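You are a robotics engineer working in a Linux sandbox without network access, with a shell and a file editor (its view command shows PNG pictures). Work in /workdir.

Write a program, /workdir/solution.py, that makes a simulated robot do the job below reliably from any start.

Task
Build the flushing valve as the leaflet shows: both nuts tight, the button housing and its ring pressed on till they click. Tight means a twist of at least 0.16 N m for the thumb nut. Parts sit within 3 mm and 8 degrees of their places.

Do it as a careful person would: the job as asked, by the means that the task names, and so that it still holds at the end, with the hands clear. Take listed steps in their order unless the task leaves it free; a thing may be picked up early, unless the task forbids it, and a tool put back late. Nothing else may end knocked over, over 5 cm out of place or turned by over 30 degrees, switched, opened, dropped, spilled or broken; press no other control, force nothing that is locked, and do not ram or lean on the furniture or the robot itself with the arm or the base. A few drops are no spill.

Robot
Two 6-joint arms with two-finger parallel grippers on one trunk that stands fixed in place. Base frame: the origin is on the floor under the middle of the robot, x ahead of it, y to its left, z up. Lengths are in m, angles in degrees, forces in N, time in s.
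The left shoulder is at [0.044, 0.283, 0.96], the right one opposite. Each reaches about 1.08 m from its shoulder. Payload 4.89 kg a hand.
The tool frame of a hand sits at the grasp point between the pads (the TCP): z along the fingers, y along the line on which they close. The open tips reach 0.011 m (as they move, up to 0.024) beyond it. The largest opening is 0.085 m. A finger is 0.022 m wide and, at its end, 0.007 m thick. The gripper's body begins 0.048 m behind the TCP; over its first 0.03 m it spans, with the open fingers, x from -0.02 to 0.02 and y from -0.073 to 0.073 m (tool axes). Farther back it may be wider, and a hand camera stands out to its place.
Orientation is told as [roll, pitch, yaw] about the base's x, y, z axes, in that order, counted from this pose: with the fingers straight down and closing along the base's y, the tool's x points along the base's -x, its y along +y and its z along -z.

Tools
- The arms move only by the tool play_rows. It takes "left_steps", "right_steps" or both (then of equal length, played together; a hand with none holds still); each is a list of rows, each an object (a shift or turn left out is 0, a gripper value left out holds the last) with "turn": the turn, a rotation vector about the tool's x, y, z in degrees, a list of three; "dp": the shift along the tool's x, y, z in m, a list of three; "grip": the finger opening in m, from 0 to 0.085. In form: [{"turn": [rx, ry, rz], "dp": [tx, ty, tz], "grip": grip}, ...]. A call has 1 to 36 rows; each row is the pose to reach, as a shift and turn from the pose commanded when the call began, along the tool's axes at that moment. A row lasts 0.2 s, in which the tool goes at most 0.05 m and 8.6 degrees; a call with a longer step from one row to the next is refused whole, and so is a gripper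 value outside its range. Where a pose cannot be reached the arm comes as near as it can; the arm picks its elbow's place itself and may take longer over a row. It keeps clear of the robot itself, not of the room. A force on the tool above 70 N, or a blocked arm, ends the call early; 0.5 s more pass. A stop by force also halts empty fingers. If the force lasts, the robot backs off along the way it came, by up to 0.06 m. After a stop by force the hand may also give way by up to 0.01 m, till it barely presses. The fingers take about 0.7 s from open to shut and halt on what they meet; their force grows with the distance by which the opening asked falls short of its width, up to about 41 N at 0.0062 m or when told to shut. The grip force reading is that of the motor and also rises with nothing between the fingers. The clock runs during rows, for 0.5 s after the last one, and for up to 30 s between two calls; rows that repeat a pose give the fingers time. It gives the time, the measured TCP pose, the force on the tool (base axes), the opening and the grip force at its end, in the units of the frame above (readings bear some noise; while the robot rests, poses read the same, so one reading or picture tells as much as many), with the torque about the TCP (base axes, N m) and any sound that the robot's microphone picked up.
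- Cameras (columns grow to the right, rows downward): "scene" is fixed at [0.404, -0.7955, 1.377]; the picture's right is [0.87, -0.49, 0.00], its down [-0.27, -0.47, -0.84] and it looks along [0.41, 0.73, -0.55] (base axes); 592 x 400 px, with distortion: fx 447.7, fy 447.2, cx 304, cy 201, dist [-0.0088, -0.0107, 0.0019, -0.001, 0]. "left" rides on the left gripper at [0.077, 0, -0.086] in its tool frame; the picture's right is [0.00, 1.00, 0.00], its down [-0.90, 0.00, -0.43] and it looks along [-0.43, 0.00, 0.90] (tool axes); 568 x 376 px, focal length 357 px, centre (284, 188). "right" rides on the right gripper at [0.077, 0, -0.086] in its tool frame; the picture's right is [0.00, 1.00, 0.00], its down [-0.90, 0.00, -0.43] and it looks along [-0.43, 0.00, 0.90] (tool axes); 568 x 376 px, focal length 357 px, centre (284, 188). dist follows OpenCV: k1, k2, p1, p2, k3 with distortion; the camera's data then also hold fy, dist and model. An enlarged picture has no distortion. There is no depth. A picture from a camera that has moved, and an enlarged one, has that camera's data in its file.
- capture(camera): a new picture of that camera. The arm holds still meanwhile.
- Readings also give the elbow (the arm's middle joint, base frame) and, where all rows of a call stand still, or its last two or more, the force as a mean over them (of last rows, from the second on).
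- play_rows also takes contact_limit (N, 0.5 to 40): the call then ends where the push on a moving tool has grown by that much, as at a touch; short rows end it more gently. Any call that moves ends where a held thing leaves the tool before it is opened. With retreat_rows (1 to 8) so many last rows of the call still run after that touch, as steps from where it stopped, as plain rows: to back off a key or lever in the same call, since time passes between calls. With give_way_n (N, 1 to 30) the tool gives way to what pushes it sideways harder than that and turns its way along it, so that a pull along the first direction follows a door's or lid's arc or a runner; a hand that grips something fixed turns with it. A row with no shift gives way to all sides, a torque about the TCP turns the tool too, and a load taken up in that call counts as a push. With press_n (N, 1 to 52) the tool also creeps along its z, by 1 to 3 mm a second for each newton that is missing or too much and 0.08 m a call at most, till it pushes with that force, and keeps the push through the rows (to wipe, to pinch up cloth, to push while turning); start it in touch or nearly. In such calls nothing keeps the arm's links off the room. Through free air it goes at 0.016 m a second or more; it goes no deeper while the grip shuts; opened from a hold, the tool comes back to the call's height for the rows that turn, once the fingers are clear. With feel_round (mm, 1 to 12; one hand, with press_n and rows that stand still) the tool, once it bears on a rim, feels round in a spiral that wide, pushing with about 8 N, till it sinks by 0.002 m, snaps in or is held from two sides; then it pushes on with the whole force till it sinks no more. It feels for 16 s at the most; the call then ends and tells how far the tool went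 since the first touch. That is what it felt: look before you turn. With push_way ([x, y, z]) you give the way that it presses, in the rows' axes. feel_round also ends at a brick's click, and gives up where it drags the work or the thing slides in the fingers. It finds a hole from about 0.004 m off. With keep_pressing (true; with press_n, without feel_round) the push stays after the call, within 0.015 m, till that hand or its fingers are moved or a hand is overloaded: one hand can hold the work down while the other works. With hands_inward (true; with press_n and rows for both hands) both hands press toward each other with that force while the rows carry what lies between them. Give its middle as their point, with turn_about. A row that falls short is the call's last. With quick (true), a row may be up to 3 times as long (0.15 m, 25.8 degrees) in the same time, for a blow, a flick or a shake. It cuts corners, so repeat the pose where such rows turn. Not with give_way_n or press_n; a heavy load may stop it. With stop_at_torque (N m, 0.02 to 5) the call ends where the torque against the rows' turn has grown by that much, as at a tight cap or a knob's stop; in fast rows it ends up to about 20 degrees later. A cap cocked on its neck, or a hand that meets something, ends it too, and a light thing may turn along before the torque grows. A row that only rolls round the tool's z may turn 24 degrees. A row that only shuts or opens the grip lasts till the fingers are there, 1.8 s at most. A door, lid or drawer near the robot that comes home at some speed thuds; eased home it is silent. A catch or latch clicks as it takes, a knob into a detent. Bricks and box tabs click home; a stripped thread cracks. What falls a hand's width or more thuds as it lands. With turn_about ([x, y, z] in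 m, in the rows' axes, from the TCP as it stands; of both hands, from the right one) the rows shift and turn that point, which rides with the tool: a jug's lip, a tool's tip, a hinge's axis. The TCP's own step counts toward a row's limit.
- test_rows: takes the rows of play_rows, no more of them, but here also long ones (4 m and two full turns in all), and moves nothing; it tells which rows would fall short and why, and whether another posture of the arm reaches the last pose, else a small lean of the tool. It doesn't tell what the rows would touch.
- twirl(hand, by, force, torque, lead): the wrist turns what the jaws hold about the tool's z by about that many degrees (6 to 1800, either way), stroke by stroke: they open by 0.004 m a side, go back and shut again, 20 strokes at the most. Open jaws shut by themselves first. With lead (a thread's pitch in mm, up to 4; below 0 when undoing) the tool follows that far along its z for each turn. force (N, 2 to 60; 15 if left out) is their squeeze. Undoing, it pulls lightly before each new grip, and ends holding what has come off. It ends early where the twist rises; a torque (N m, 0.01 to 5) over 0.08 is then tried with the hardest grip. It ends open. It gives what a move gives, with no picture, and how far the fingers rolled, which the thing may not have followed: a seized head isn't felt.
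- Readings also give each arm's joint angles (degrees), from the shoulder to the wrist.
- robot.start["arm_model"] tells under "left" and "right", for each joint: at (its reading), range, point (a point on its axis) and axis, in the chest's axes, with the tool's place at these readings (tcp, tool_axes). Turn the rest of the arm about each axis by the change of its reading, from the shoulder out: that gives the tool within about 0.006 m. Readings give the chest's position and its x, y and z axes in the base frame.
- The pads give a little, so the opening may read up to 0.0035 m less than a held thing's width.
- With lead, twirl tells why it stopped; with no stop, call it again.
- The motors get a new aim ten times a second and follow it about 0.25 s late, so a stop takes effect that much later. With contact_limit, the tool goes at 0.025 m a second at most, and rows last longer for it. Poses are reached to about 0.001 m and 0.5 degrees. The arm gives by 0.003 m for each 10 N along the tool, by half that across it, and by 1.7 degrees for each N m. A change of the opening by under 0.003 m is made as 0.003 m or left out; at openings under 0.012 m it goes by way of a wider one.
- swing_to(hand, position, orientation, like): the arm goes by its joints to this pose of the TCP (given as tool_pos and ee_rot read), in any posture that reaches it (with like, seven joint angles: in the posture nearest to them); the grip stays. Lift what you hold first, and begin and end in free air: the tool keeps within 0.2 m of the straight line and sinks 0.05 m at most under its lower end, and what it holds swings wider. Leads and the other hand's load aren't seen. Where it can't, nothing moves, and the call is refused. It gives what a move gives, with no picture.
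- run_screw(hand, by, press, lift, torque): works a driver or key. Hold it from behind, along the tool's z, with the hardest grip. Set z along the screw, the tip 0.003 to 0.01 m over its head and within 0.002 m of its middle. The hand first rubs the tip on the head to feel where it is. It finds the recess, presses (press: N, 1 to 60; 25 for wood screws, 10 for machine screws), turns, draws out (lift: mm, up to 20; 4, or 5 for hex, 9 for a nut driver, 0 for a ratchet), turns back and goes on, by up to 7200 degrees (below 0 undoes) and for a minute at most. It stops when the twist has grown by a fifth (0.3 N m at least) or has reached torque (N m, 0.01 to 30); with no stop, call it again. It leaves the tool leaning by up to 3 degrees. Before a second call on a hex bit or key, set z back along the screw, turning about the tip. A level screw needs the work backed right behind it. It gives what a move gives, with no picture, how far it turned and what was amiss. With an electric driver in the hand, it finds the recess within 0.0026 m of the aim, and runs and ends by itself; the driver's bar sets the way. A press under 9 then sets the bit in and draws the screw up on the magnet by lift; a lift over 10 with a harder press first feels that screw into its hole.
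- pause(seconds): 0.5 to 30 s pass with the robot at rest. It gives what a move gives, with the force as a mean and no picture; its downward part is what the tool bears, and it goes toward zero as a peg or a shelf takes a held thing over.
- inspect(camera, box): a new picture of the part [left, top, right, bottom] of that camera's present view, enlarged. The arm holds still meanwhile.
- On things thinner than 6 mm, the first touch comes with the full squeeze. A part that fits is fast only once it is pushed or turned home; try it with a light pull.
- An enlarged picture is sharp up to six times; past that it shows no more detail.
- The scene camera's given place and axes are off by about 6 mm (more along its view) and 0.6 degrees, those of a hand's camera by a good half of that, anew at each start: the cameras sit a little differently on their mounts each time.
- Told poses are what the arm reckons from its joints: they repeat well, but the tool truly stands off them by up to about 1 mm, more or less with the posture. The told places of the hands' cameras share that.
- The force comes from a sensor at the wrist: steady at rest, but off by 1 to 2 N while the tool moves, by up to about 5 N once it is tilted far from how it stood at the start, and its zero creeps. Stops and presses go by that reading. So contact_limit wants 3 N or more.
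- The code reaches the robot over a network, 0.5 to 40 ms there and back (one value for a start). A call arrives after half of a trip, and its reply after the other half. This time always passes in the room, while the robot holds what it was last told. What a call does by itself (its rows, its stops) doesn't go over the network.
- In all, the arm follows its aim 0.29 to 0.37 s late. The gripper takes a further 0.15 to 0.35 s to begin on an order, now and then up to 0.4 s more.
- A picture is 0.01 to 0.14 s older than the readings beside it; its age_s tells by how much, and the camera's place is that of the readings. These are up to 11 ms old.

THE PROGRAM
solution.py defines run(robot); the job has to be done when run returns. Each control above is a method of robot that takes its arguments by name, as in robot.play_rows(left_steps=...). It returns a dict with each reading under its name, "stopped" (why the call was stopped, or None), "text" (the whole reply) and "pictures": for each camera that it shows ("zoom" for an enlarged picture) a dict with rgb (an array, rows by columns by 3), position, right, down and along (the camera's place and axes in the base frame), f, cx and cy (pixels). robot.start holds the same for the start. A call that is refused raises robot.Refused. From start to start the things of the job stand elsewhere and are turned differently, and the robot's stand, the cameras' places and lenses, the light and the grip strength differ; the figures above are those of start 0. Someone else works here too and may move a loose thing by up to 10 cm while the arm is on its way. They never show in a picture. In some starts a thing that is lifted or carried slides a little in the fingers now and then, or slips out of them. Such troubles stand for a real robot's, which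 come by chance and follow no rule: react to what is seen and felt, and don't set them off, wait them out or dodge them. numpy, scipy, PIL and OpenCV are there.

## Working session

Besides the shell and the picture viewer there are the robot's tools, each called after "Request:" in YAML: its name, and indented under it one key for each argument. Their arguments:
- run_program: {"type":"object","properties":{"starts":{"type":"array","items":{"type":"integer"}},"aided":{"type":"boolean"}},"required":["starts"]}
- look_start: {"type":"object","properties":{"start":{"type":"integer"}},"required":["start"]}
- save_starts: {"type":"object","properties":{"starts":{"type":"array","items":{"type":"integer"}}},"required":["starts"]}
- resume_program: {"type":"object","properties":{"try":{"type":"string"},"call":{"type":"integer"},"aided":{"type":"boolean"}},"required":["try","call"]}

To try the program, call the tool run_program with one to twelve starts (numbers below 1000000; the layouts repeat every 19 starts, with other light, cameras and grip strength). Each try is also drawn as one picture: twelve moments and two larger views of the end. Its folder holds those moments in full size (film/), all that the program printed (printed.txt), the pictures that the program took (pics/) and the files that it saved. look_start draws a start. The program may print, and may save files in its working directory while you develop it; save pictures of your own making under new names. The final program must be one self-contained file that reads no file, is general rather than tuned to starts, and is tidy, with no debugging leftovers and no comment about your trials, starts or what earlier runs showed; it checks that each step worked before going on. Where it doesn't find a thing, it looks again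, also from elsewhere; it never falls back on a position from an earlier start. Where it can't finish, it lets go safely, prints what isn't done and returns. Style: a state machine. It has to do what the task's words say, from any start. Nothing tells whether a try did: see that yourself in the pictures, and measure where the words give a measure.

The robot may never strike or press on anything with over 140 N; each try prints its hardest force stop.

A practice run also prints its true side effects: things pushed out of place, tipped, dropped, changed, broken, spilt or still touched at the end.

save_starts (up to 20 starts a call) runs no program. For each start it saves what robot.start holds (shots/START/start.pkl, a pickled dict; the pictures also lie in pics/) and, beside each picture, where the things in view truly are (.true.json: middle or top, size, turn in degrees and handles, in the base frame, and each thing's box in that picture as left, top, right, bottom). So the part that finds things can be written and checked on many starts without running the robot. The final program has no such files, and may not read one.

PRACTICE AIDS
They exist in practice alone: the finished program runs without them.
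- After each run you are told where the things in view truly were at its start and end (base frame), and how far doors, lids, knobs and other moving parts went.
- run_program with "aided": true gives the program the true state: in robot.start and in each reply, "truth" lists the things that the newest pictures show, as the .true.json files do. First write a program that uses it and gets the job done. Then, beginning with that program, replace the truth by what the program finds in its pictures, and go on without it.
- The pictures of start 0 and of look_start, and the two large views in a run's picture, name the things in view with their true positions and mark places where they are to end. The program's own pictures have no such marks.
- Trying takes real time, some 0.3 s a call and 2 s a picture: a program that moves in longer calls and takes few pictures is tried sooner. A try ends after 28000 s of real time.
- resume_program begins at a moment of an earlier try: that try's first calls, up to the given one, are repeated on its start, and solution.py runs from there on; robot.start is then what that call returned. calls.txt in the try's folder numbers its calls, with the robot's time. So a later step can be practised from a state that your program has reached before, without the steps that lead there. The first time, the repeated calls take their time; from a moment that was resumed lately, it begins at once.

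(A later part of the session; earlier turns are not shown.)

```bash
cd /workdir && ls dev src && wc -l src/* && cat dev/build.sh && cat dev/resume.py && cat dev/hooks.py
```

```text
dev:
aided.py
build.sh
carry.sh
core0.py
dims.py
drop.py
dry.sh
e1.py
e2.py
e3.py
e4.py
e5.py
e6.py
e7.py
ed.py
ends.py
good_033.py
good_040.py
hooks.py
k.sh
l.sh
lib0.py
log.sh
m1.py
m2.py
m3.py
m4.py
meas.py
mont.py
rec.sh
resume.py
run.sh
s0.py
s2.py
show.py
show.sh
showm.py
sum.sh
t1.py
t2.py
t3.py
t4.py
t5.py
t6.py
t7.py
t8.py
t9.py
tip.sh
truth.py
viz.py
wide.py

src:
a_base.py
b_shapes.py
c_fit.py
d_hand.py
e_arm.py
f_survey.py
g_plan.py
h_job.py
    97 src/a_base.py
   208 src/b_shapes.py
   217 src/c_fit.py
    85 src/d_hand.py
   188 src/e_arm.py
   193 src/f_survey.py
   435 src/g_plan.py
   597 src/h_job.py
  2020 total
#!/bin/bash
# usage: dev/build.sh [extra files...]  -> solution.py
cd /workdir; cat src/*.py "$@" > solution.py; python3 -c "compile(open('solution.py').read(),'s','exec')"

def restore(robot,run,call):
    job,state,st=_undill(_pk.load(open(f'/workdir/runs/{run}/kept.pkl','rb'))[call])
    job.link.robot=robot; _JOB[0]=job; _N[0]=call
    for a in job.arms: a.wide=st['pictures'][a.side]
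    robot.start={**st,**{k:v for k,v in robot.start.items() if k!='pictures'}}
    return job,state
def snap(arm,pts,tag,border=0.01):
    s=arm.zoom(pts,border); _SHOTS.append(dict(rgb=s.rgb,f=s.f,cx=s.centre[0]+.5,cy=s.centre[1]+.5,camera=s.camera,tool=arm.tool,gap=arm.gap,tag=tag)); return s
def run(robot):
    job,state=restore(robot,*FROM)
    try: body(job,state) if 'body' in globals() else job.run(state)
    finally: _pk.dump(_SHOTS,open('shots.pkl','wb')); _pk.dump(_KEPT,open('kept.pkl','wb'))

import pickle as _pk, time as _time
_LOG=[]; _SHOTS=[]; _JOB=[None]
def say(*a):
    t=_JOB[0].link.readings.get('t',0) if _JOB[0] else 0
    _LOG.append(f'[{t:6.1f} #{_N[0]}] '+' '.join(str(x) for x in a)); open('log.txt','a').write(_LOG[-1]+'\n')
_N=[0]; STOP_AT_SURVEY=True
_call=Link.call
def _logged_call(self,control,**kw):
    _N[0]+=1
    r=_call(self,control,**kw)
    if control not in('capture','inspect'):
        side=kw.get('hand') or ('left' if 'left_steps' in kw else 'right' if 'right_steps' in kw else None)
        extra={k:v for k,v in kw.items() if 'steps' not in k and k not in('seconds',)}
        snd=[f'{k}={v}' for k,v in r.items() if 'sound' in k or 'heard' in k]
        if r.get('stopped') or snd or control=='twirl' or 'press_n' in kw:
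            say('   ',control,extra,'stopped=',str(r.get('stopped')).split('): ')[-1][:70],snd,'F',r.get(f'{side}_contact_force'),'T',r.get(f'{side}_ft_torque'),'z',r.get(f'{side}_tool_pos'),r.get(f'{side}_ee_rot') if control=='twirl' else '','gap',r.get(f'{side}_finger_gap'))
    return r
Link.call=_logged_call
_match=match
_QUIET=[]
def _name(shape): return next((k for k,v in {**SHAPES,**RODS}.items() if v.solids is shape.solids),'?')
def match(s,shape,guesses,window,spread,others=(),**kw):
    f=_match(s,shape,guesses,window,spread,others,**kw)
    d=(f.pose[:3,3]-guesses[0][:3,3])/MM; r=turn_vector(f.pose[:3,:3]@guesses[0][:3,:3].T)
    if _QUIET:
        if f.support<=_QUIET[0]: return f
        if _QUIET[0]>=0: _SHOTS.pop()
        _QUIET[0]=f.support
    n=len(_SHOTS)
    (say if not _QUIET else lambda m: _QUIET.__setitem__(slice(1,None),[m]))(f'    fit{n} {_name(shape)} sup {f.support:.2f} c {f.certainty:.2f} d {np.round(d,1)} r {np.round(r,1)} at {np.round(f.pose[:3,3]/MM,1)}')
    _SHOTS.append(dict(rgb=s.rgb,f=s.f,cx=s.centre[0]+.5,cy=s.centre[1]+.5,camera=s.camera,kind=_name(shape),pose=f.pose,guess=guesses[0],support=f.support,
        others=[(_name(o.shape),o.pose) for o in list(others)+s.blockers[1:]],tool=s.blockers[0].pose if s.blockers else None,gap=getattr(s,'gap',None),tag=f'{_name(shape)} {f.support:.2f}/{f.certainty:.2f}',
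        window=window,spread=spread,guesses=guesses,kw=kw))
    return f
_mk=Arm._shot
def _mk2(self,picture,held):
    s=_mk(self,picture,held); s.gap=self.gap; return s
Arm._shot=_mk2
_solve=solve_mount
def solve_mount(views,mount,target):
    m,f,miss=_solve(views,mount,target); d=inverse(CAMERA_MOUNT)@m
    say('    mount',len(views),np.round(d[:3,3]/MM,2),np.round(turn_vector(d[:3,:3]),2),'base',np.round(f[:3,3]/MM,1),np.round(f[:3,2],4),'miss',round(miss.max()/MM,2))
    return m,f,miss
def _wrap(name):
    def w(self):
        h=self.hold
        say(name.upper(),(f'{h.part.kind} {h.arm.side}' if h and name not in('plan','survey') else ''))
        try:
            t0=_time.process_time(); r=getattr(super(Dev,self),name)()
            if name=='plan': say('    ->',r.name,self.hold and (self.hold.part.kind,self.hold.arm.side,round(angle_between(self.hold.in_hand[:3,2],-EZ))),None if self.set_down_at is None else np.round(self.set_down_at[:2,3],3),f'{_time.process_time()-t0:.1f}s'); _keep(self,r)
            if name=='check': say('    seated off',np.round((inverse(self.bench.base.pose@STEPS[len(self.bench.fitted)-1].seat)@h.part.pose)[:3,3]/MM,2))
            if name=='survey': say('    found',[(p.kind,np.round(p.place/MM),round(tilt(p.pose))) for p in self.bench.loose if p.kind in self.fallen or tilt(p.pose)>0.1])
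            return r
        except Setback as e:
            say('  SETBACK',e)
            if name=='survey' and STOP_AT_SURVEY: self.spend(40)
            raise
    return w
def _quiet(fn,*a):
    _QUIET[:]=[-1]
    try: return fn(*a)
    finally:
        if len(_QUIET)>1: say(_QUIET[1])
        _QUIET.clear()
class Dev(Job):
    def measure_in_hand(self):
        h=self.hold; a=h.in_hand; _quiet(super().measure_in_hand); b=h.in_hand
        say('    in hand change',np.round((b-a)[:3,3]/MM,2),np.round(turn_vector(b[:3,:3]@a[:3,:3].T),1),'bias',np.round(h.misjudged/MM,1))
    def check_grip(self):
        a=self.hold.arm; say(f'    grip {a.gap/MM:.1f} of {self.hold.grip.width} force',a._read('grasp_force')); return super().check_grip()
    def over_seat(self):
        o=super().over_seat(); say(f'    over seat {o/MM:.2f}  F',self.hold.arm.force); return o
for _s in State: setattr(Dev,_s.name.lower(),_wrap(_s.name.lower()))
def _keep(job,state):
    robot=job.link.robot; job.link.robot=None; rd=job.link.readings; job.link.readings={k:v for k,v in rd.items() if k!='pictures'}
    st={k:v for k,v in robot.start.items() if k!='truth'}
    try: _KEPT[_N[0]]=_dill((job,state,st))
    finally: job.link.robot=robot; job.link.readings=rd
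_KEPT={}
def _dill(x):
    import io
    class P(_pk.Pickler):
        def persistent_id(s,o):
            if isinstance(o,type) and globals().get(o.__name__) is o and o.__module__==Job.__module__: return ('c',o.__name__)
            if isinstance(o,State): return ('s',o.name)
            if isinstance(o,Shape): return next((('h',k) for k,v in SHAPES.items() if v is o),None)
            if isinstance(o,np.ndarray) and o.dtype==np.uint8 and o.ndim==3: return ('z',o.shape)
    b=io.BytesIO(); P(b).dump(x); return b.getvalue()
def _undill(b):
    import io
    class U(_pk.Unpickler):
        def persistent_load(s,i): return {'c':lambda n:globals()[n],'s':lambda n:State[n],'h':lambda n:SHAPES[n],'z':lambda n:np.zeros(n,np.uint8)}[i[0]](i[1])
    return U(io.BytesIO(b)).load()
def run(robot):
    _JOB[0]=job=Dev(robot)
    try: job.run()
    finally: _pk.dump(_SHOTS,open('shots.pkl','wb')); _pk.dump(_KEPT,open('kept.pkl','wb'))
```

```bash
cd /workdir && cat src/h_job.py
```

```text
# ---------------------------------------------------------------- the state machine

class State(Enum):
    PLAN = auto()
    SURVEY = auto()
    CALIBRATE = auto()
    DRAW_BASE = auto()
    PICK = auto()
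    SET_DOWN = auto()
    AIM = auto()
    INSERT = auto()
    TIGHTEN = auto()
    PRESS = auto()
    CHECK = auto()
    RECOVER = auto()
    FINISH = auto()


class Job:
    # The effort that one step of the leaflet may take: a plan counts 1, a setback 3.
    PATIENCE, MOST_JAMS = 90, 3
    GOOD_SUPPORT, CERTAIN, CERTAIN_FALLEN = 0.5, 0.6, 0.66
    SURVEY_HEIGHT = 1.10
    # Where the left hand looks from (x, y, yaw), in two rounds; the right hand mirrors it.
    SURVEY_ROUNDS = (((0.62, 0.45, 0), (0.80, 0.45, 0), (0.80, 0.14, 0), (0.62, 0.14, 0)),
                     ((0.55, 0.60, 0), (0.85, 0.55, -40), (0.84, 0.30, -50), (0.72, 0.02, 0), (0.55, 0.28, 0)))
    # The hand's roll, the camera's distance and the hand's lean for the views of the base.
    CALIBRATION_VIEWS = ((0, 0.25, 0), (0, 0.30, -15), (-70, 0.33, 0), (-140, 0.25, 0), (-70, 0.27, 25),
                         (0, 0.33, 0), (70, 0.27, 25), (140, 0.32, 0), (70, 0.25, 0))
    NUT_TORQUE, NUT_PITCH, NUT_TIPS = 0.22, 1.25, 11 * MM

    def __init__(self, robot):
        self.link = Link(robot)
        self.arms = [Arm(self.link, side) for side in ("left", "right")]
        self.bench = Bench(self.arms)
        self.efforts, self.jams, self.searches = Counter(), 0, 0
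        self.surveyed, self.fallen, self.base_spot = False, set(), None
        self.hold, self.holding, self.nut_is_tight = None, False, False
        self.set_down_at, self.seat_on_base = None, None

    @property
    def step(self):
        return STEPS[len(self.bench.fitted)]

    @property
    def seat(self):
        return self.bench.base.pose @ self.seat_on_base

    @property
    def fastening(self):
        """The state that is yet to fasten the step's part, if any."""
        if self.step.kind == "nut" and not self.nut_is_tight:
            return State.TIGHTEN
        return State.PRESS if self.step.press and not self.link.clicked else None

    def spend(self, effort):
        """Counts effort against the present step; gives what is left of the patience with it."""
        self.efforts[len(self.bench.fitted)] += effort
        return self.PATIENCE - self.efforts[len(self.bench.fitted)]

    def run(self, state=State.PLAN):
        while state:
            try:
                state = getattr(self, state.name.lower())()
            except Setback as setback:
                print(f"{state.name.lower()}: {setback}")
                hopeless = self.spend(3) < -9
                state = None if state is State.FINISH else State.FINISH if hopeless else State.RECOVER

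    # ---- moving

    def carried(self, arm):
        """What the arm has in its fingers, as a list."""
        if not (self.holding and self.hold.arm is arm):
            return []
        self.hold.part.pose = arm.tool @ self.hold.in_hand
        return [self.hold.part]

    def clear_height(self, arm, tool, gap):
        """The least height, from the tool's own upward, at which the hand and its load pass over all that is near."""
        carried = self.carried(arm)
        load, berth = (apply(self.hold.in_hand, carried[0].shape.outline), 0.02) if carried else (np.zeros((1, 3)), 0.2)
        hanging = np.vstack([load, box_corners(np.vstack([finger_boxes(gap), PALM_BOXES]))])
        parts, obstacles = self.bench.surfaces(but=carried), self.bench.obstacles(but=carried)
        rise = 0
        while True:
            there = arm.drawn_in(shifted(tool, rise * EZ))
            outline = apply(there, load)[:, :2]
            near = norm(parts[:, :2] - outline.mean(0)) < norm(outline - outline.mean(0)).max() + berth
            short = parts[near, 2].max(initial=arm.table_z + 0.025) + 0.016 - apply(there, hanging)[:, 2].min()
            if short < 0.5 * MM and (rise > 0.25 or arm.clearance(there, gap, obstacles) > 0.008):
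                return there[2, 3]
            rise += short if short >= 0.5 * MM else 0.02

    def travel(self, arm, goal, gap=None):
        """Rises, crosses over all that stands near the way, comes down to the goal and comes to rest.
        A load is kept as low as may be, so that it can't fall far."""
        for other in self.arms:
            if other is not arm and goal is not arm.rest and norm((other.tool - other.rest)[:3, 3]) > 0.02:
                self.travel(other, other.rest)
        start, shift = arm.tool, 0.03 if self.carried(arm) else arm.ROW_SHIFT
        if self.carried(arm):
            low = min(start[2, 3], goal[2, 3])
            way = arm.line(*(shifted(end, (low - end[2, 3]) * EZ) for end in (start, goal)), shift)
        else:
            way = arm.line(start, goal, 0.08, 14.5)
        way = [start, *way[:-1], goal]
        heights = ndimage.maximum_filter1d([self.clear_height(arm, tool, min(arm.gap, gap or OPEN)) for tool in way], 3)
        heights = np.minimum(np.maximum.accumulate(heights), np.maximum.accumulate(heights[::-1])[::-1])
        up, down = arm.column(start, heights[0] - start[2, 3])[1:], arm.column(goal, heights[-1] - goal[2, 3])[::-1]
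        across = [arm.drawn_in(shifted(tool, (height - tool[2, 3]) * EZ)) for tool, height in zip(way, heights)][1:-1]
        if gap is not None and heights[0] > start[2, 3] + 0.005:
            arm.go(*up)
            up = []
        arm.go(*up, *across, *down, shift=shift, gap=gap)
        arm.pause()

    def grips(self):
        """Whether the fingers press on something as wide as the part."""
        arm = self.hold.arm
        return arm.squeezes and -5.5 - self.hold.grip.gives < arm.gap / MM - self.hold.grip.width < 1.5

    def check_grip(self):
        if not self.grips():
            self.holding = False
            raise Setback(f"the {self.hold.part.kind} is not in the fingers")

    def let_go(self, spare, height):
        """Opens by this much (mm) and rises till the finger tips are over this height."""
        arm, gap = self.hold.arm, (self.hold.grip.width + spare) * MM
        self.carried(arm)
        arm.grip(gap)
        self.holding = False
        arm.go(*arm.column(arm.tool, max(0.003, height - lowest_finger(arm.tool, gap)))[1:], shift=0.02)

    def over_seat(self):
        """How far the held part is over its seat."""
        return self.carried(self.hold.arm)[0].place[2] - self.seat[2, 3]

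    # ---- looking

    def locate(self, arm, part, window, turns=(0,), made_of=(), any_way_up=False):
        """Fits a part in an enlarged picture, within the window (m) round where it is thought to be."""
        carried = self.carried(arm)
        shot, others = arm.zoom(part.outline, window, carried), self.bench.parts(but=[part, *made_of, *carried])
        fit = part.find(shot, window, turns, others)
        if any_way_up and fit.support >= self.GOOD_SUPPORT:
            fit = climb(shot, part.shape, fit, others, enough=0.93)
        if fit.support < self.GOOD_SUPPORT:
            raise Setback(f"the {part.kind} is not where it was")
        return fit

    def locate_valve(self, arm, window, within=6):
        parts = self.bench.valve
        valve = Part("base", parts[0].pose, Assembly(parts, [part for part in parts if part.kind in ("base", "bridge")]))
        self.bench.move_valve(self.locate(arm, valve, window, valve.turns(2, within), parts).standing_at(arm.table_z))

    def search_valve(self, found):
        """Finds the valve again and adds it to what is found, and so the step's part if that lies on it.
        A button that keeps the next part from going in may have been knocked; it is then to be fitted again."""
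        bench, place = self.bench, self.bench.base.place
        arm = min(self.arms, key=lambda arm: (arm.calibrated_from, arm.distance_to(place)))
        yaw = heading(place - arm.shoulder) + (0, 50, -50)[self.searches % 3]
        self.travel(arm, arm.drawn_in(pose(place + 0.24 * EZ, tool_axes(yaw))), OPEN)
        self.locate_valve(arm, 0.03, within=30)
        if self.jams == self.MOST_JAMS and is_button(bench.valve[-1].kind) and not self.last_part_sits(arm):
            self.fallen.add(bench.fitted.pop().kind)
        self.jams = 0
        found += [part for part in bench.valve if part not in found]
        on_top = [part for part in found if part not in bench.valve and part.foot > bench.base.place[2] + (self.step.z - 10) * MM]
        if self.step.kind in self.fallen & set(bench.missing(found)) and not on_top:
            found += self.search_seat(arm, found)

    def last_part_sits(self, arm):
        part, step = self.bench.fitted[-1], STEPS[len(self.bench.fitted) - 1]
        with suppress(Setback):
            return self.bench.sits(Part(part.kind, self.locate(arm, part, 0.003).pose), step)
        return False

    def search_seat(self, arm, known):
        """The step's part, as a list, if it hangs over its seat or, if it is a button, lies in the housing."""
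        step, kind = self.step, self.step.kind
        shape, seat = SHAPES[kind], self.bench.base.pose @ step.seat
        attitudes = [[shifted(seat, z * MM * EZ) for z in np.arange(0, step.entry - step.z + 2, 3)]]
        attitudes += [[resting(kind, seat[:3, 3] + z * MM * EZ, turn(EZ, yaw) @ turn(EY, angle))
                       for yaw, z in product(range(0, 360, 10), (0, 6, 12))] for angle in (0, *TIPPED[kind]) if is_button(kind)]
        shot = arm.zoom(np.vstack([apply(guess, shape.outline) for guess in chain(*attitudes)]), 0.012)
        view = View(arm.capture(), ())
        fits = [climb(shot, shape, match(shot, shape, guesses, 0.012, ANY_WAY, known, tries=10), known) for guesses in attitudes]
        parts = [Part(kind, fit.pose) for fit in sorted(fits, key=Match.merit) if fit.certainty > self.CERTAIN_FALLEN]
        return [part for part in parts if view.shows_colour_of(part)][-1:]

    def search_view(self, arm, view, found, fallen):
        """Adds the missing parts that the view shows to what is found."""
        tried = set()
        while patches := [patch for patch in view.patches() if patch.tobytes() not in tried]:
            for patch in patches:
                tried.add(patch.tobytes())
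                suspects = list(view.suspects(patch, self.bench.missing(found), fallen, self.bench.where_to_search()))
                part = suspects and self.identify(arm, suspects, found, fallen)
                if part and view.shows_colour_of(part) and not any(part.is_same_as(other) for other in found):
                    for new in self.bench.set_base(part) if part.kind == "base" else [part]:
                        found.append(new)
                        view.blot_out(new)

    def identify(self, arm, suspects, known, fallen):
        """The suspect, if any, that an enlarged picture confirms by its edges."""
        shot = arm.zoom(np.vstack([part.outline for part in suspects]), 0.02)
        fits = {part: part.find(shot, 0.02, part.turns(5), known) for part in suspects}
        for part in sorted(suspects, key=lambda part: -fits[part].certainty)[:4]:
            if part.kind in fallen:
                fits[part] = climb(shot, part.shape, fits[part], known)
        part = max(suspects, key=lambda part: fits[part].certainty + 0.05 * (abs(wrapped(tilt(fits[part].pose), 180)) < 2.5))
        if fits[part].certainty < (self.CERTAIN if tilt(fits[part].pose) < 2.5 else self.CERTAIN_FALLEN):
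            return None
        if part.kind in fallen:
            part.take_pose(fits[part], arm.table_z)
        else:
            part.pose = fits[part].standing_at(arm.table_z)
        return part

    def measure_in_hand(self):
        """Finds how the part sits in the fingers; it may have slid down or swung between the pads."""
        hold, arm = self.hold, self.hold.arm
        part, tool = self.carried(arm)[0], arm.tool
        shot = arm.zoom(np.vstack([part.outline, part.outline - 0.015 * EZ]), 0.006)
        seen = tool @ shifted(hold.in_hand, hold.misjudged)
        pinched_at = apply(tool, EZ * (finger_tip(arm.gap) - 0.005))

        def best_fit(shape, guesses, tries):
            spread = (2, 0.7, 3, 0.7, 5, 3 if part.kind in PERIODS else 0.1)
            return match(shot, shape, guesses, 0.008, spread, frame=tool[:3, :3], tries=tries)

        shapes = [part.shape.squashed(hold.in_hand[1, :3], min(1, (arm.gap / MM + more) / hold.grip.width))
                  for more in (-0.6, 0, 0.6, 1.2, 1.8)] if hold.grip.gives else [part.shape]
        fit, shape = max(((best_fit(shape, [seen], 1), shape) for shape in shapes), key=lambda pair: pair[0].merit())
        if fit.support < 0.85:
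            angles = np.arange(-25, 25, np.degrees(2.5 * MM / norm(part.outline - pinched_at).max()))
            moved = best_fit(shape, [shifted(turned_about(seen, pinched_at, turn(tool[:3, 1], angle)), -slide * EZ)
                                     for angle in angles for slide in np.arange(0, max(MM, hold.depth(part.pose)), 0.004)], 16)
            fit = moved if moved.merit() > fit.merit() + 0.1 else fit
        if fit.support < self.GOOD_SUPPORT + 0.15:
            raise Setback(f"the {part.kind} is not seen in the fingers")
        # A part does not rise in the fingers: what looks like that is an error of distance.
        rise = max(0, (apply(fit.pose @ inverse(seen), pinched_at) - pinched_at)[2])
        hold.in_hand = shifted(inverse(tool) @ shifted(fit.pose, rise * fit.sight / max(0.5, -fit.sight[2])), -hold.misjudged)

    # ---- the states

    def plan(self):
        """Chooses what to do next: survey, clear the way for the base, draw it near, shift a part, or fit one."""
        bench = self.bench
        if len(bench.fitted) == len(STEPS) or self.spend(1) < 0:
            return State.FINISH
        if not self.surveyed:
            return State.SURVEY
        if self.base_spot is None:
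            self.base_spot = bench.base.place if bench.fitted and bench.builders(bench.base.place) else bench.base_spot()
        base_is_there = norm((self.base_spot - bench.base.place)[:2]) < 0.015 and bench.builders(bench.base.place)
        if base_is_there:
            self.base_spot = bench.base.place
        self.set_down_at, self.jams = None, 0
        return self.plan_for_next_part() if base_is_there else self.plan_for_base()

    def plan_for_base(self):
        bench = self.bench
        if blocking := bench.in_the_way(self.base_spot):
            return self.plan_to_shift(blocking)
        self.hold = bench.base_hold(self.base_spot)
        return self.with_true_camera(State.DRAW_BASE) if self.hold else self.plan_to_shift(bench.neighbours(bench.base))

    def plan_for_next_part(self):
        """Far and awkward parts are brought near first, while the valve is still low."""
        bench, spot, step = self.bench, self.base_spot, self.step
        parts = [part for part in bench.loose if part.kind == step.kind]
        parts = [part for part in parts if bench.sits(part, step, step.near)] or parts
        if self.is_fitted(parts[0]):
< truncated lines 280-306 >
..._from > Bench.BUILD_RADIUS >= arm.distance_to(self.bench.base.place)
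        return State.CALIBRATE if arm.calibrated_from == np.inf or can_do_better else state

    def is_fitted(self, part):
        return not self.fastening and self.bench.sits(part, self.step, self.step.near if self.step.press else 2.5)

    def count_as_fitted(self, part):
        part.pose = level(part.pose, self.bench.base.place[2] + self.step.z * MM)
        self.bench.loose.remove(part)
        self.bench.fitted.append(part)
        self.hold, self.nut_is_tight, self.link.clicked = None, False, False
        return State.PLAN

    def survey(self):
        """Looks over the table from above till the base and all loose parts are found, each time from other places."""
        bench, found, views = self.bench, [], []
        elsewhere = 0.04 * direction(137 * self.searches) * (self.searches > 0)
        for stations, fallen in zip(self.SURVEY_ROUNDS, (self.fallen, set(TIPPED) if self.fallen else ())):
            if bench.base:
                with suppress(Setback):
                    self.search_valve(found)
            for arm, (x, y, yaw) in product(self.arms, stations):
                station = pose(elsewhere + (x, arm.sign * y, self.SURVEY_HEIGHT), tool_axes(arm.sign * yaw))
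                self.travel(arm, arm.drawn_in(station), OPEN)
                views.append(View(arm.capture(), found))
                self.search_view(arm, views[-1], found, fallen)
            self.searches += 1
            if not bench.missing(found):
                bench.loose = [part for part in found if part not in bench.valve]
                bench.table, self.base_spot, self.surveyed = Table(views, found), None, True
                return State.PLAN
        self.spend(6)
        raise Setback(f"not found on the table: {', '.join(bench.missing(found))}")

    def calibrate(self):
        """Finds how the hand's camera sits on its mount, from views of the base from all round."""
        arm, bench, views = self.hold.arm, self.bench, []
        middle, ahead = apply(bench.base.pose, 0.07 * EZ), heading(bench.base.place - arm.shoulder)
        distance_to_base, obstacles = arm.distance_to(bench.base.place), bench.obstacles()
        for roll, distance, lean in self.CALIBRATION_VIEWS:
            axes = tool_axes(ahead + roll) @ turn(EY, lean) @ arm.mount[:3, :3]
            tool = pose(middle - distance * axes[:, 2], axes) @ inverse(arm.mount)
            tools = [turned_about(tool, middle, turn(direction(ahead - 90), tip)) for tip in range(0, 51, 10)]
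            tools = [shifted(tool, max(0, bench.valve_top + 0.035 - tool[2, 3]) * EZ) for tool in tools]
            for tool in [tool for tool in tools if arm.reaches(tool, 0.004) and arm.clearance(tool, OPEN, obstacles) > 0.015][:1]:
                self.travel(arm, tool, OPEN)
                fit = self.locate(arm, bench.base, 0.015, (0, 2, -2))
                views.append((arm.tool, inverse(arm.tool @ arm.mount) @ fit.pose))
                bench.move_valve(level(fit.pose))
        while len(views) >= 4:
            mount, found, misses = solve_mount(views, arm.mount, level(bench.base.pose, arm.table_z))
            if misses.max() < 0.7 * MM:
                arm.mount, arm.table_z = mount, found[2, 3]
                bench.move_valve(level(found))
                break
            if len(views) <= 5:
                raise Setback("the views of the base don't agree")
            del views[misses.argmax()]
        arm.calibrated_from = distance_to_base
        return State.PLAN

    def draw_base(self):
        """Takes the base by a post and slides it to its spot."""
        bench, hold, arm = self.bench, self.hold, self.hold.arm
        self.travel(arm, shifted(backed_off(hold.tool_for(bench.base.pose)), 0.03 * EZ), OPEN)
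        self.locate_valve(arm, 0.02)
        grasp = hold.tool_for(bench.base.pose)
        arm.go(backed_off(grasp), gap=hold.grip.opening)
        arm.go(grasp, contact_limit=4)
        arm.grip(0)
        gripped, start = self.grips(), arm.tool
        slid = gripped and arm.move(shifted(start, bench.post_shift(hold, self.base_spot)), contact_limit=25)
        bench.move_valve(bench.drawn(hold, (arm.tool - start)[:3, 3] * [1, 1, 0]))
        arm.grip(hold.grip.opening)
        arm.go(backed_off(arm.tool), shift=0.02)
        arm.go(shifted(arm.tool, 0.03 * EZ), gap=OPEN)
        arm.pause()
        if not slid:
            raise Setback("the base did not come along")
        self.locate_valve(arm, 0.03, within=50)
        self.surveyed = not self.fallen
        return State.PLAN

    def pick(self):
        """Looks at the part from close by, comes down round it, looks again and takes it."""
        hold, step = self.hold, self.step
        arm, part = hold.arm, hold.part

        def round_part():
            return hold.tool_for(part.pose @ hold.grip.change)

        def over_part(height):
            return shifted(round_part(), (hold.depth(part.pose @ hold.grip.change) + height) * EZ)

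        self.travel(arm, arm.drawn_in(over_part(0.035)), hold.grip.opening)
        axis = part.pose[:3, 2]
        part.take_pose(self.locate(arm, part, 0.02, part.turns(4, 8), any_way_up=part.kind in self.fallen), arm.table_z)
        if angle_between(axis, part.pose[:3, 2]) > 25:
            return State.PLAN
        arm.go(over_part(0.006))
        arm.go(round_part(), contact_limit=5)
        fit = self.locate(arm, part, 0.005)
        part.take_pose(fit, arm.table_z)
        arm.settle_at(round_part())
        hold.in_hand = inverse(arm.tool) @ part.pose @ hold.grip.change
        hold.misjudged = (fit.pose[:3, 3] - part.place) @ arm.tool[:3, :3] * (not part.lies)
        in_place = part.kind == step.kind and self.bench.sits(part, step, step.near)
        arm.grip(0)
        self.holding = True
        self.check_grip()
        if in_place and (step.kind == "nut" or step.press):
            self.seat_on_base, self.nut_is_tight = step.seat, False
            return self.fastening or State.CHECK
        self.holding = arm.move(arm.drawn_in(shifted(arm.tool, 0.015 * EZ)), shift=0.005, contact_limit=8)
        if not self.holding:
            raise Setback(f"the {part.kind} did not come up")
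        self.check_grip()
        return State.AIM if self.set_down_at is None else State.SET_DOWN

    def set_down(self):
        """Puts the held part on a free place of the table."""
        hold, part, arm = self.hold, self.hold.part, self.hold.arm
        place = shifted(self.set_down_at, (arm.table_z - TABLE_Z) * EZ)
        self.travel(arm, arm.drawn_in(shifted(hold.tool_for(place), 0.04 * EZ)))
        for _ in range(2):
            self.check_grip()
            with suppress(Setback):
                self.measure_in_hand()
            if self.carried(arm)[0].foot > arm.table_z + 0.005:
                there = hold.tool_for(place)
                arm.move(shifted(there, 0.012 * EZ), shifted(there, -0.003 * EZ), shift=0.003, contact_limit=4)
            if self.carried(arm)[0].foot < arm.table_z + 0.005:
                break
        else:
            raise Setback(f"the {part.kind} met something over the table")
        self.let_go(hold.grip.spare, part.top + 0.03)
        arm.pause()
        if tilt(place) > 1:
            self.surveyed = False
        else:
            part.pose = level(part.pose, arm.table_z)
            part.pose = self.locate(arm, part, 0.01, part.turns(4, 8)).standing_at(arm.table_z)
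        return State.PLAN

    def aim(self):
        """Measures the part in the fingers and its seat from one and the same pose beside the seat."""
        hold, bench, step, arm = self.hold, self.bench, self.step, self.hold.arm
        for _ in range(3):
            way = bench.way_in(hold, step)
            if way is None:
                raise Setback(f"the {step.kind} can't be fitted as it is held")
            self.seat_on_base = inverse(bench.base.pose) @ way[0]
            self.travel(arm, way[1])
            self.check_grip()
            self.measure_in_hand()
            self.locate_valve(arm, 0.012)
            if tilt(self.carried(arm)[0].pose) < 2:
                break
        guide = bench.guide(step)
        if guide is not bench.base:
            shot = arm.zoom(guide.outline[guide.outline[:, 2] > guide.outline[:, 2].max() - 0.02], 0.006, self.carried(arm))
            fit = match(shot, guide.shape, [guide.pose], 0.002, (1, 1, 1, 0.05, 0.05, 0.1),
                        [part for part in bench.fitted if part is not guide])
            if fit.support < self.GOOD_SUPPORT:
                raise Setback(f"the {step.guide} is not seen clearly")
            off = (fit.standing_at(guide.pose[2, 3]) - bench.nominal(step))[:3, 3] * [1, 1, 0]
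            self.seat_on_base = shifted(self.seat_on_base, off @ bench.base.pose[:3, :3])
        return State.INSERT

    def insert(self):
        """Brings the part over its seat and lowers it; if it bears on a rim, the hand feels round for the way in."""
        arm, grip, step = self.hold.arm, self.hold.grip, self.step
        seated = self.hold.tool_for(self.seat)
        aside, in_line_at = step.aside or (0, step.entry)

        def at(height, x=0.0):
            return shifted(seated, self.bench.base.pose[:3, :3] @ [x, 0, height - step.z] * MM)

        arm.go(at(step.z + (arm.tool - seated)[2, 3] / MM, aside), shift=0.015)
        if arm.move(at(step.entry + 3, aside), contact_limit=5):
            arm.settle_at(at(step.entry + 3, aside))
            way = [at(in_line_at, aside), at(in_line_at)] if step.aside else []
            arm.move(*way, at(step.entry - 4 if grip.gives else step.z + (step.drop or -2)), shift=0.003, contact_limit=5)
        self.check_grip()
        far_enough = (step.entry - step.z - 1 if grip.gives else step.near) * MM
        if not grip.gives and far_enough <= self.over_seat() < (in_line_at - step.z + 2) * MM:
            arm.push(8, feel_round=2)
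            self.check_grip()
        if self.over_seat() >= far_enough:
            # Off its neighbour first, or it would drag that up with it.
            arm.move(at(step.z + self.over_seat() / MM + 2, aside), shift=0.002)
            self.jams += 1
            if self.jams == self.MOST_JAMS:
                raise Setback(f"the {step.kind} does not go in")
            print(f"insert: the {step.kind} caught on its way in")
            return State.AIM
        if grip.gives:
            # Squeezed, a soft part binds on its guide; eased, it slides down between the fingers.
            arm.grip((grip.width + 0.5) * MM)
            arm.pause(1.5)
            arm.move(at(step.z + 2), shift=0.004, contact_limit=8)
        return self.fastening or State.CHECK

    def tighten(self):
        """Runs the nut down its stud till the wrist feels the torque, taking it low down before each run."""
        arm, grip = self.hold.arm, self.hold.grip
        height = self.seat[2, 3] + self.NUT_TIPS + finger_tip(grip.width * MM)
        self.holding = False
        for _ in range(6):
            if arm.gap < (grip.width + 6) * MM:
                arm.grip((grip.width + 10) * MM)
            arm.move(shifted(arm.tool, (height - arm.tool[2, 3]) * EZ), contact_limit=5)
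            reply = self.link.call("twirl", hand=arm.side, by=1800, force=15, torque=self.NUT_TORQUE, lead=self.NUT_PITCH)
            self.nut_is_tight = "torque" in (reply["stopped"] or "")
            if self.nut_is_tight:
                return State.CHECK
            if reply["stopped"] and "shut on nothing" not in reply["stopped"]:
                break
        raise Setback("the nut does not get tight")

    def press(self):
        """Pushes the part on in the fingers and, if that isn't enough, with the finger tips, till it clicks."""
        arm, (gap, height) = self.hold.arm, self.step.press
        arm.push(20)
        if self.link.clicked:
            return State.CHECK
        height = arm.table_z + height * MM
        self.let_go(8, height + 0.024)
        arm.grip(gap * MM)
        tips_on_part = pose(np.append(self.seat[:2, 3], height + finger_tip(gap * MM)), tool_axes(yaw_and_lean(arm.tool[:3, :3])[0]))
        arm.settle_at(shifted(tips_on_part, (arm.tool - tips_on_part)[2, 3] * EZ))
        arm.move(tips_on_part, shift=0.004, contact_limit=5)
        for force in (50, 52):
            if not self.link.clicked:
                arm.push(force)
        if gap:
            arm.grip((gap + 8) * MM)
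        arm.go(shifted(tips_on_part, 0.03 * EZ), shift=0.01)
        if not self.link.clicked:
            raise Setback(f"the {self.step.kind} did not click")
        return State.CHECK

    def check(self):
        """Lets go, and looks whether the part sits in its place."""
        arm, part = self.hold.arm, self.hold.part
        self.let_go(8, max(self.bench.valve_top, Part(part.kind, self.seat).top) + 0.025)
        part.pose = level(self.seat)
        arm.go(shifted(arm.tool, 0.005 * EZ), gap=OPEN)
        arm.pause()
        self.locate_valve(arm, 0.02, within=20)
        part.pose = level(self.seat)
        part.pose = self.locate(arm, part, 0.003).pose
        if not self.is_fitted(part):
            raise Setback(f"the {part.kind} is not in its place")
        return self.count_as_fitted(part)

    def recover(self):
        """Gets the hand clear and sets down what it still holds, so that all can be surveyed anew."""
        self.surveyed = False
        if not (hold := self.hold):
            return State.PLAN
        arm, part = hold.arm, hold.part
        self.fallen |= {part.kind} & set(TIPPED)
        self.holding = self.holding and self.grips()
        if self.carried(arm):
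            axes = np.eye(3) if self.set_down_at is None else self.set_down_at[:3, :3]
            self.set_down_at = self.bench.free_place(hold, axes, self.base_spot)
            if self.set_down_at is None:
                raise Setback(f"there is no free place for the {part.kind}")
            return State.SET_DOWN
        self.bench.loose = [other for other in self.bench.loose if other is not part]
        if arm.tool[2, 3] < self.SURVEY_HEIGHT - 0.06:
            arm.grip(max(arm.gap, hold.grip.opening) if arm.gap > 5 * MM else 0.012)
            arm.go(*arm.column(arm.tool, self.SURVEY_HEIGHT - 0.05 - arm.tool[2, 3])[1:], shift=0.02)
        self.hold = None
        return State.PLAN

    def finish(self):
        """Tells what isn't done, puts down what is still held, and draws both hands back."""
        if undone := [step.kind for step in STEPS[len(self.bench.fitted):]]:
            print("Not done:", ", ".join(undone))
        for arm in self.arms:
            for part in self.carried(arm):
                arm.move(shifted(arm.tool, (arm.table_z - part.foot) * EZ), shift=0.005, contact_limit=4)
                self.let_go(self.hold.grip.spare, self.bench.valve_top + 0.03)
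        for arm in self.arms:
            self.travel(arm, arm.rest)
        return None


def run(robot):
    Job(robot).run()
```

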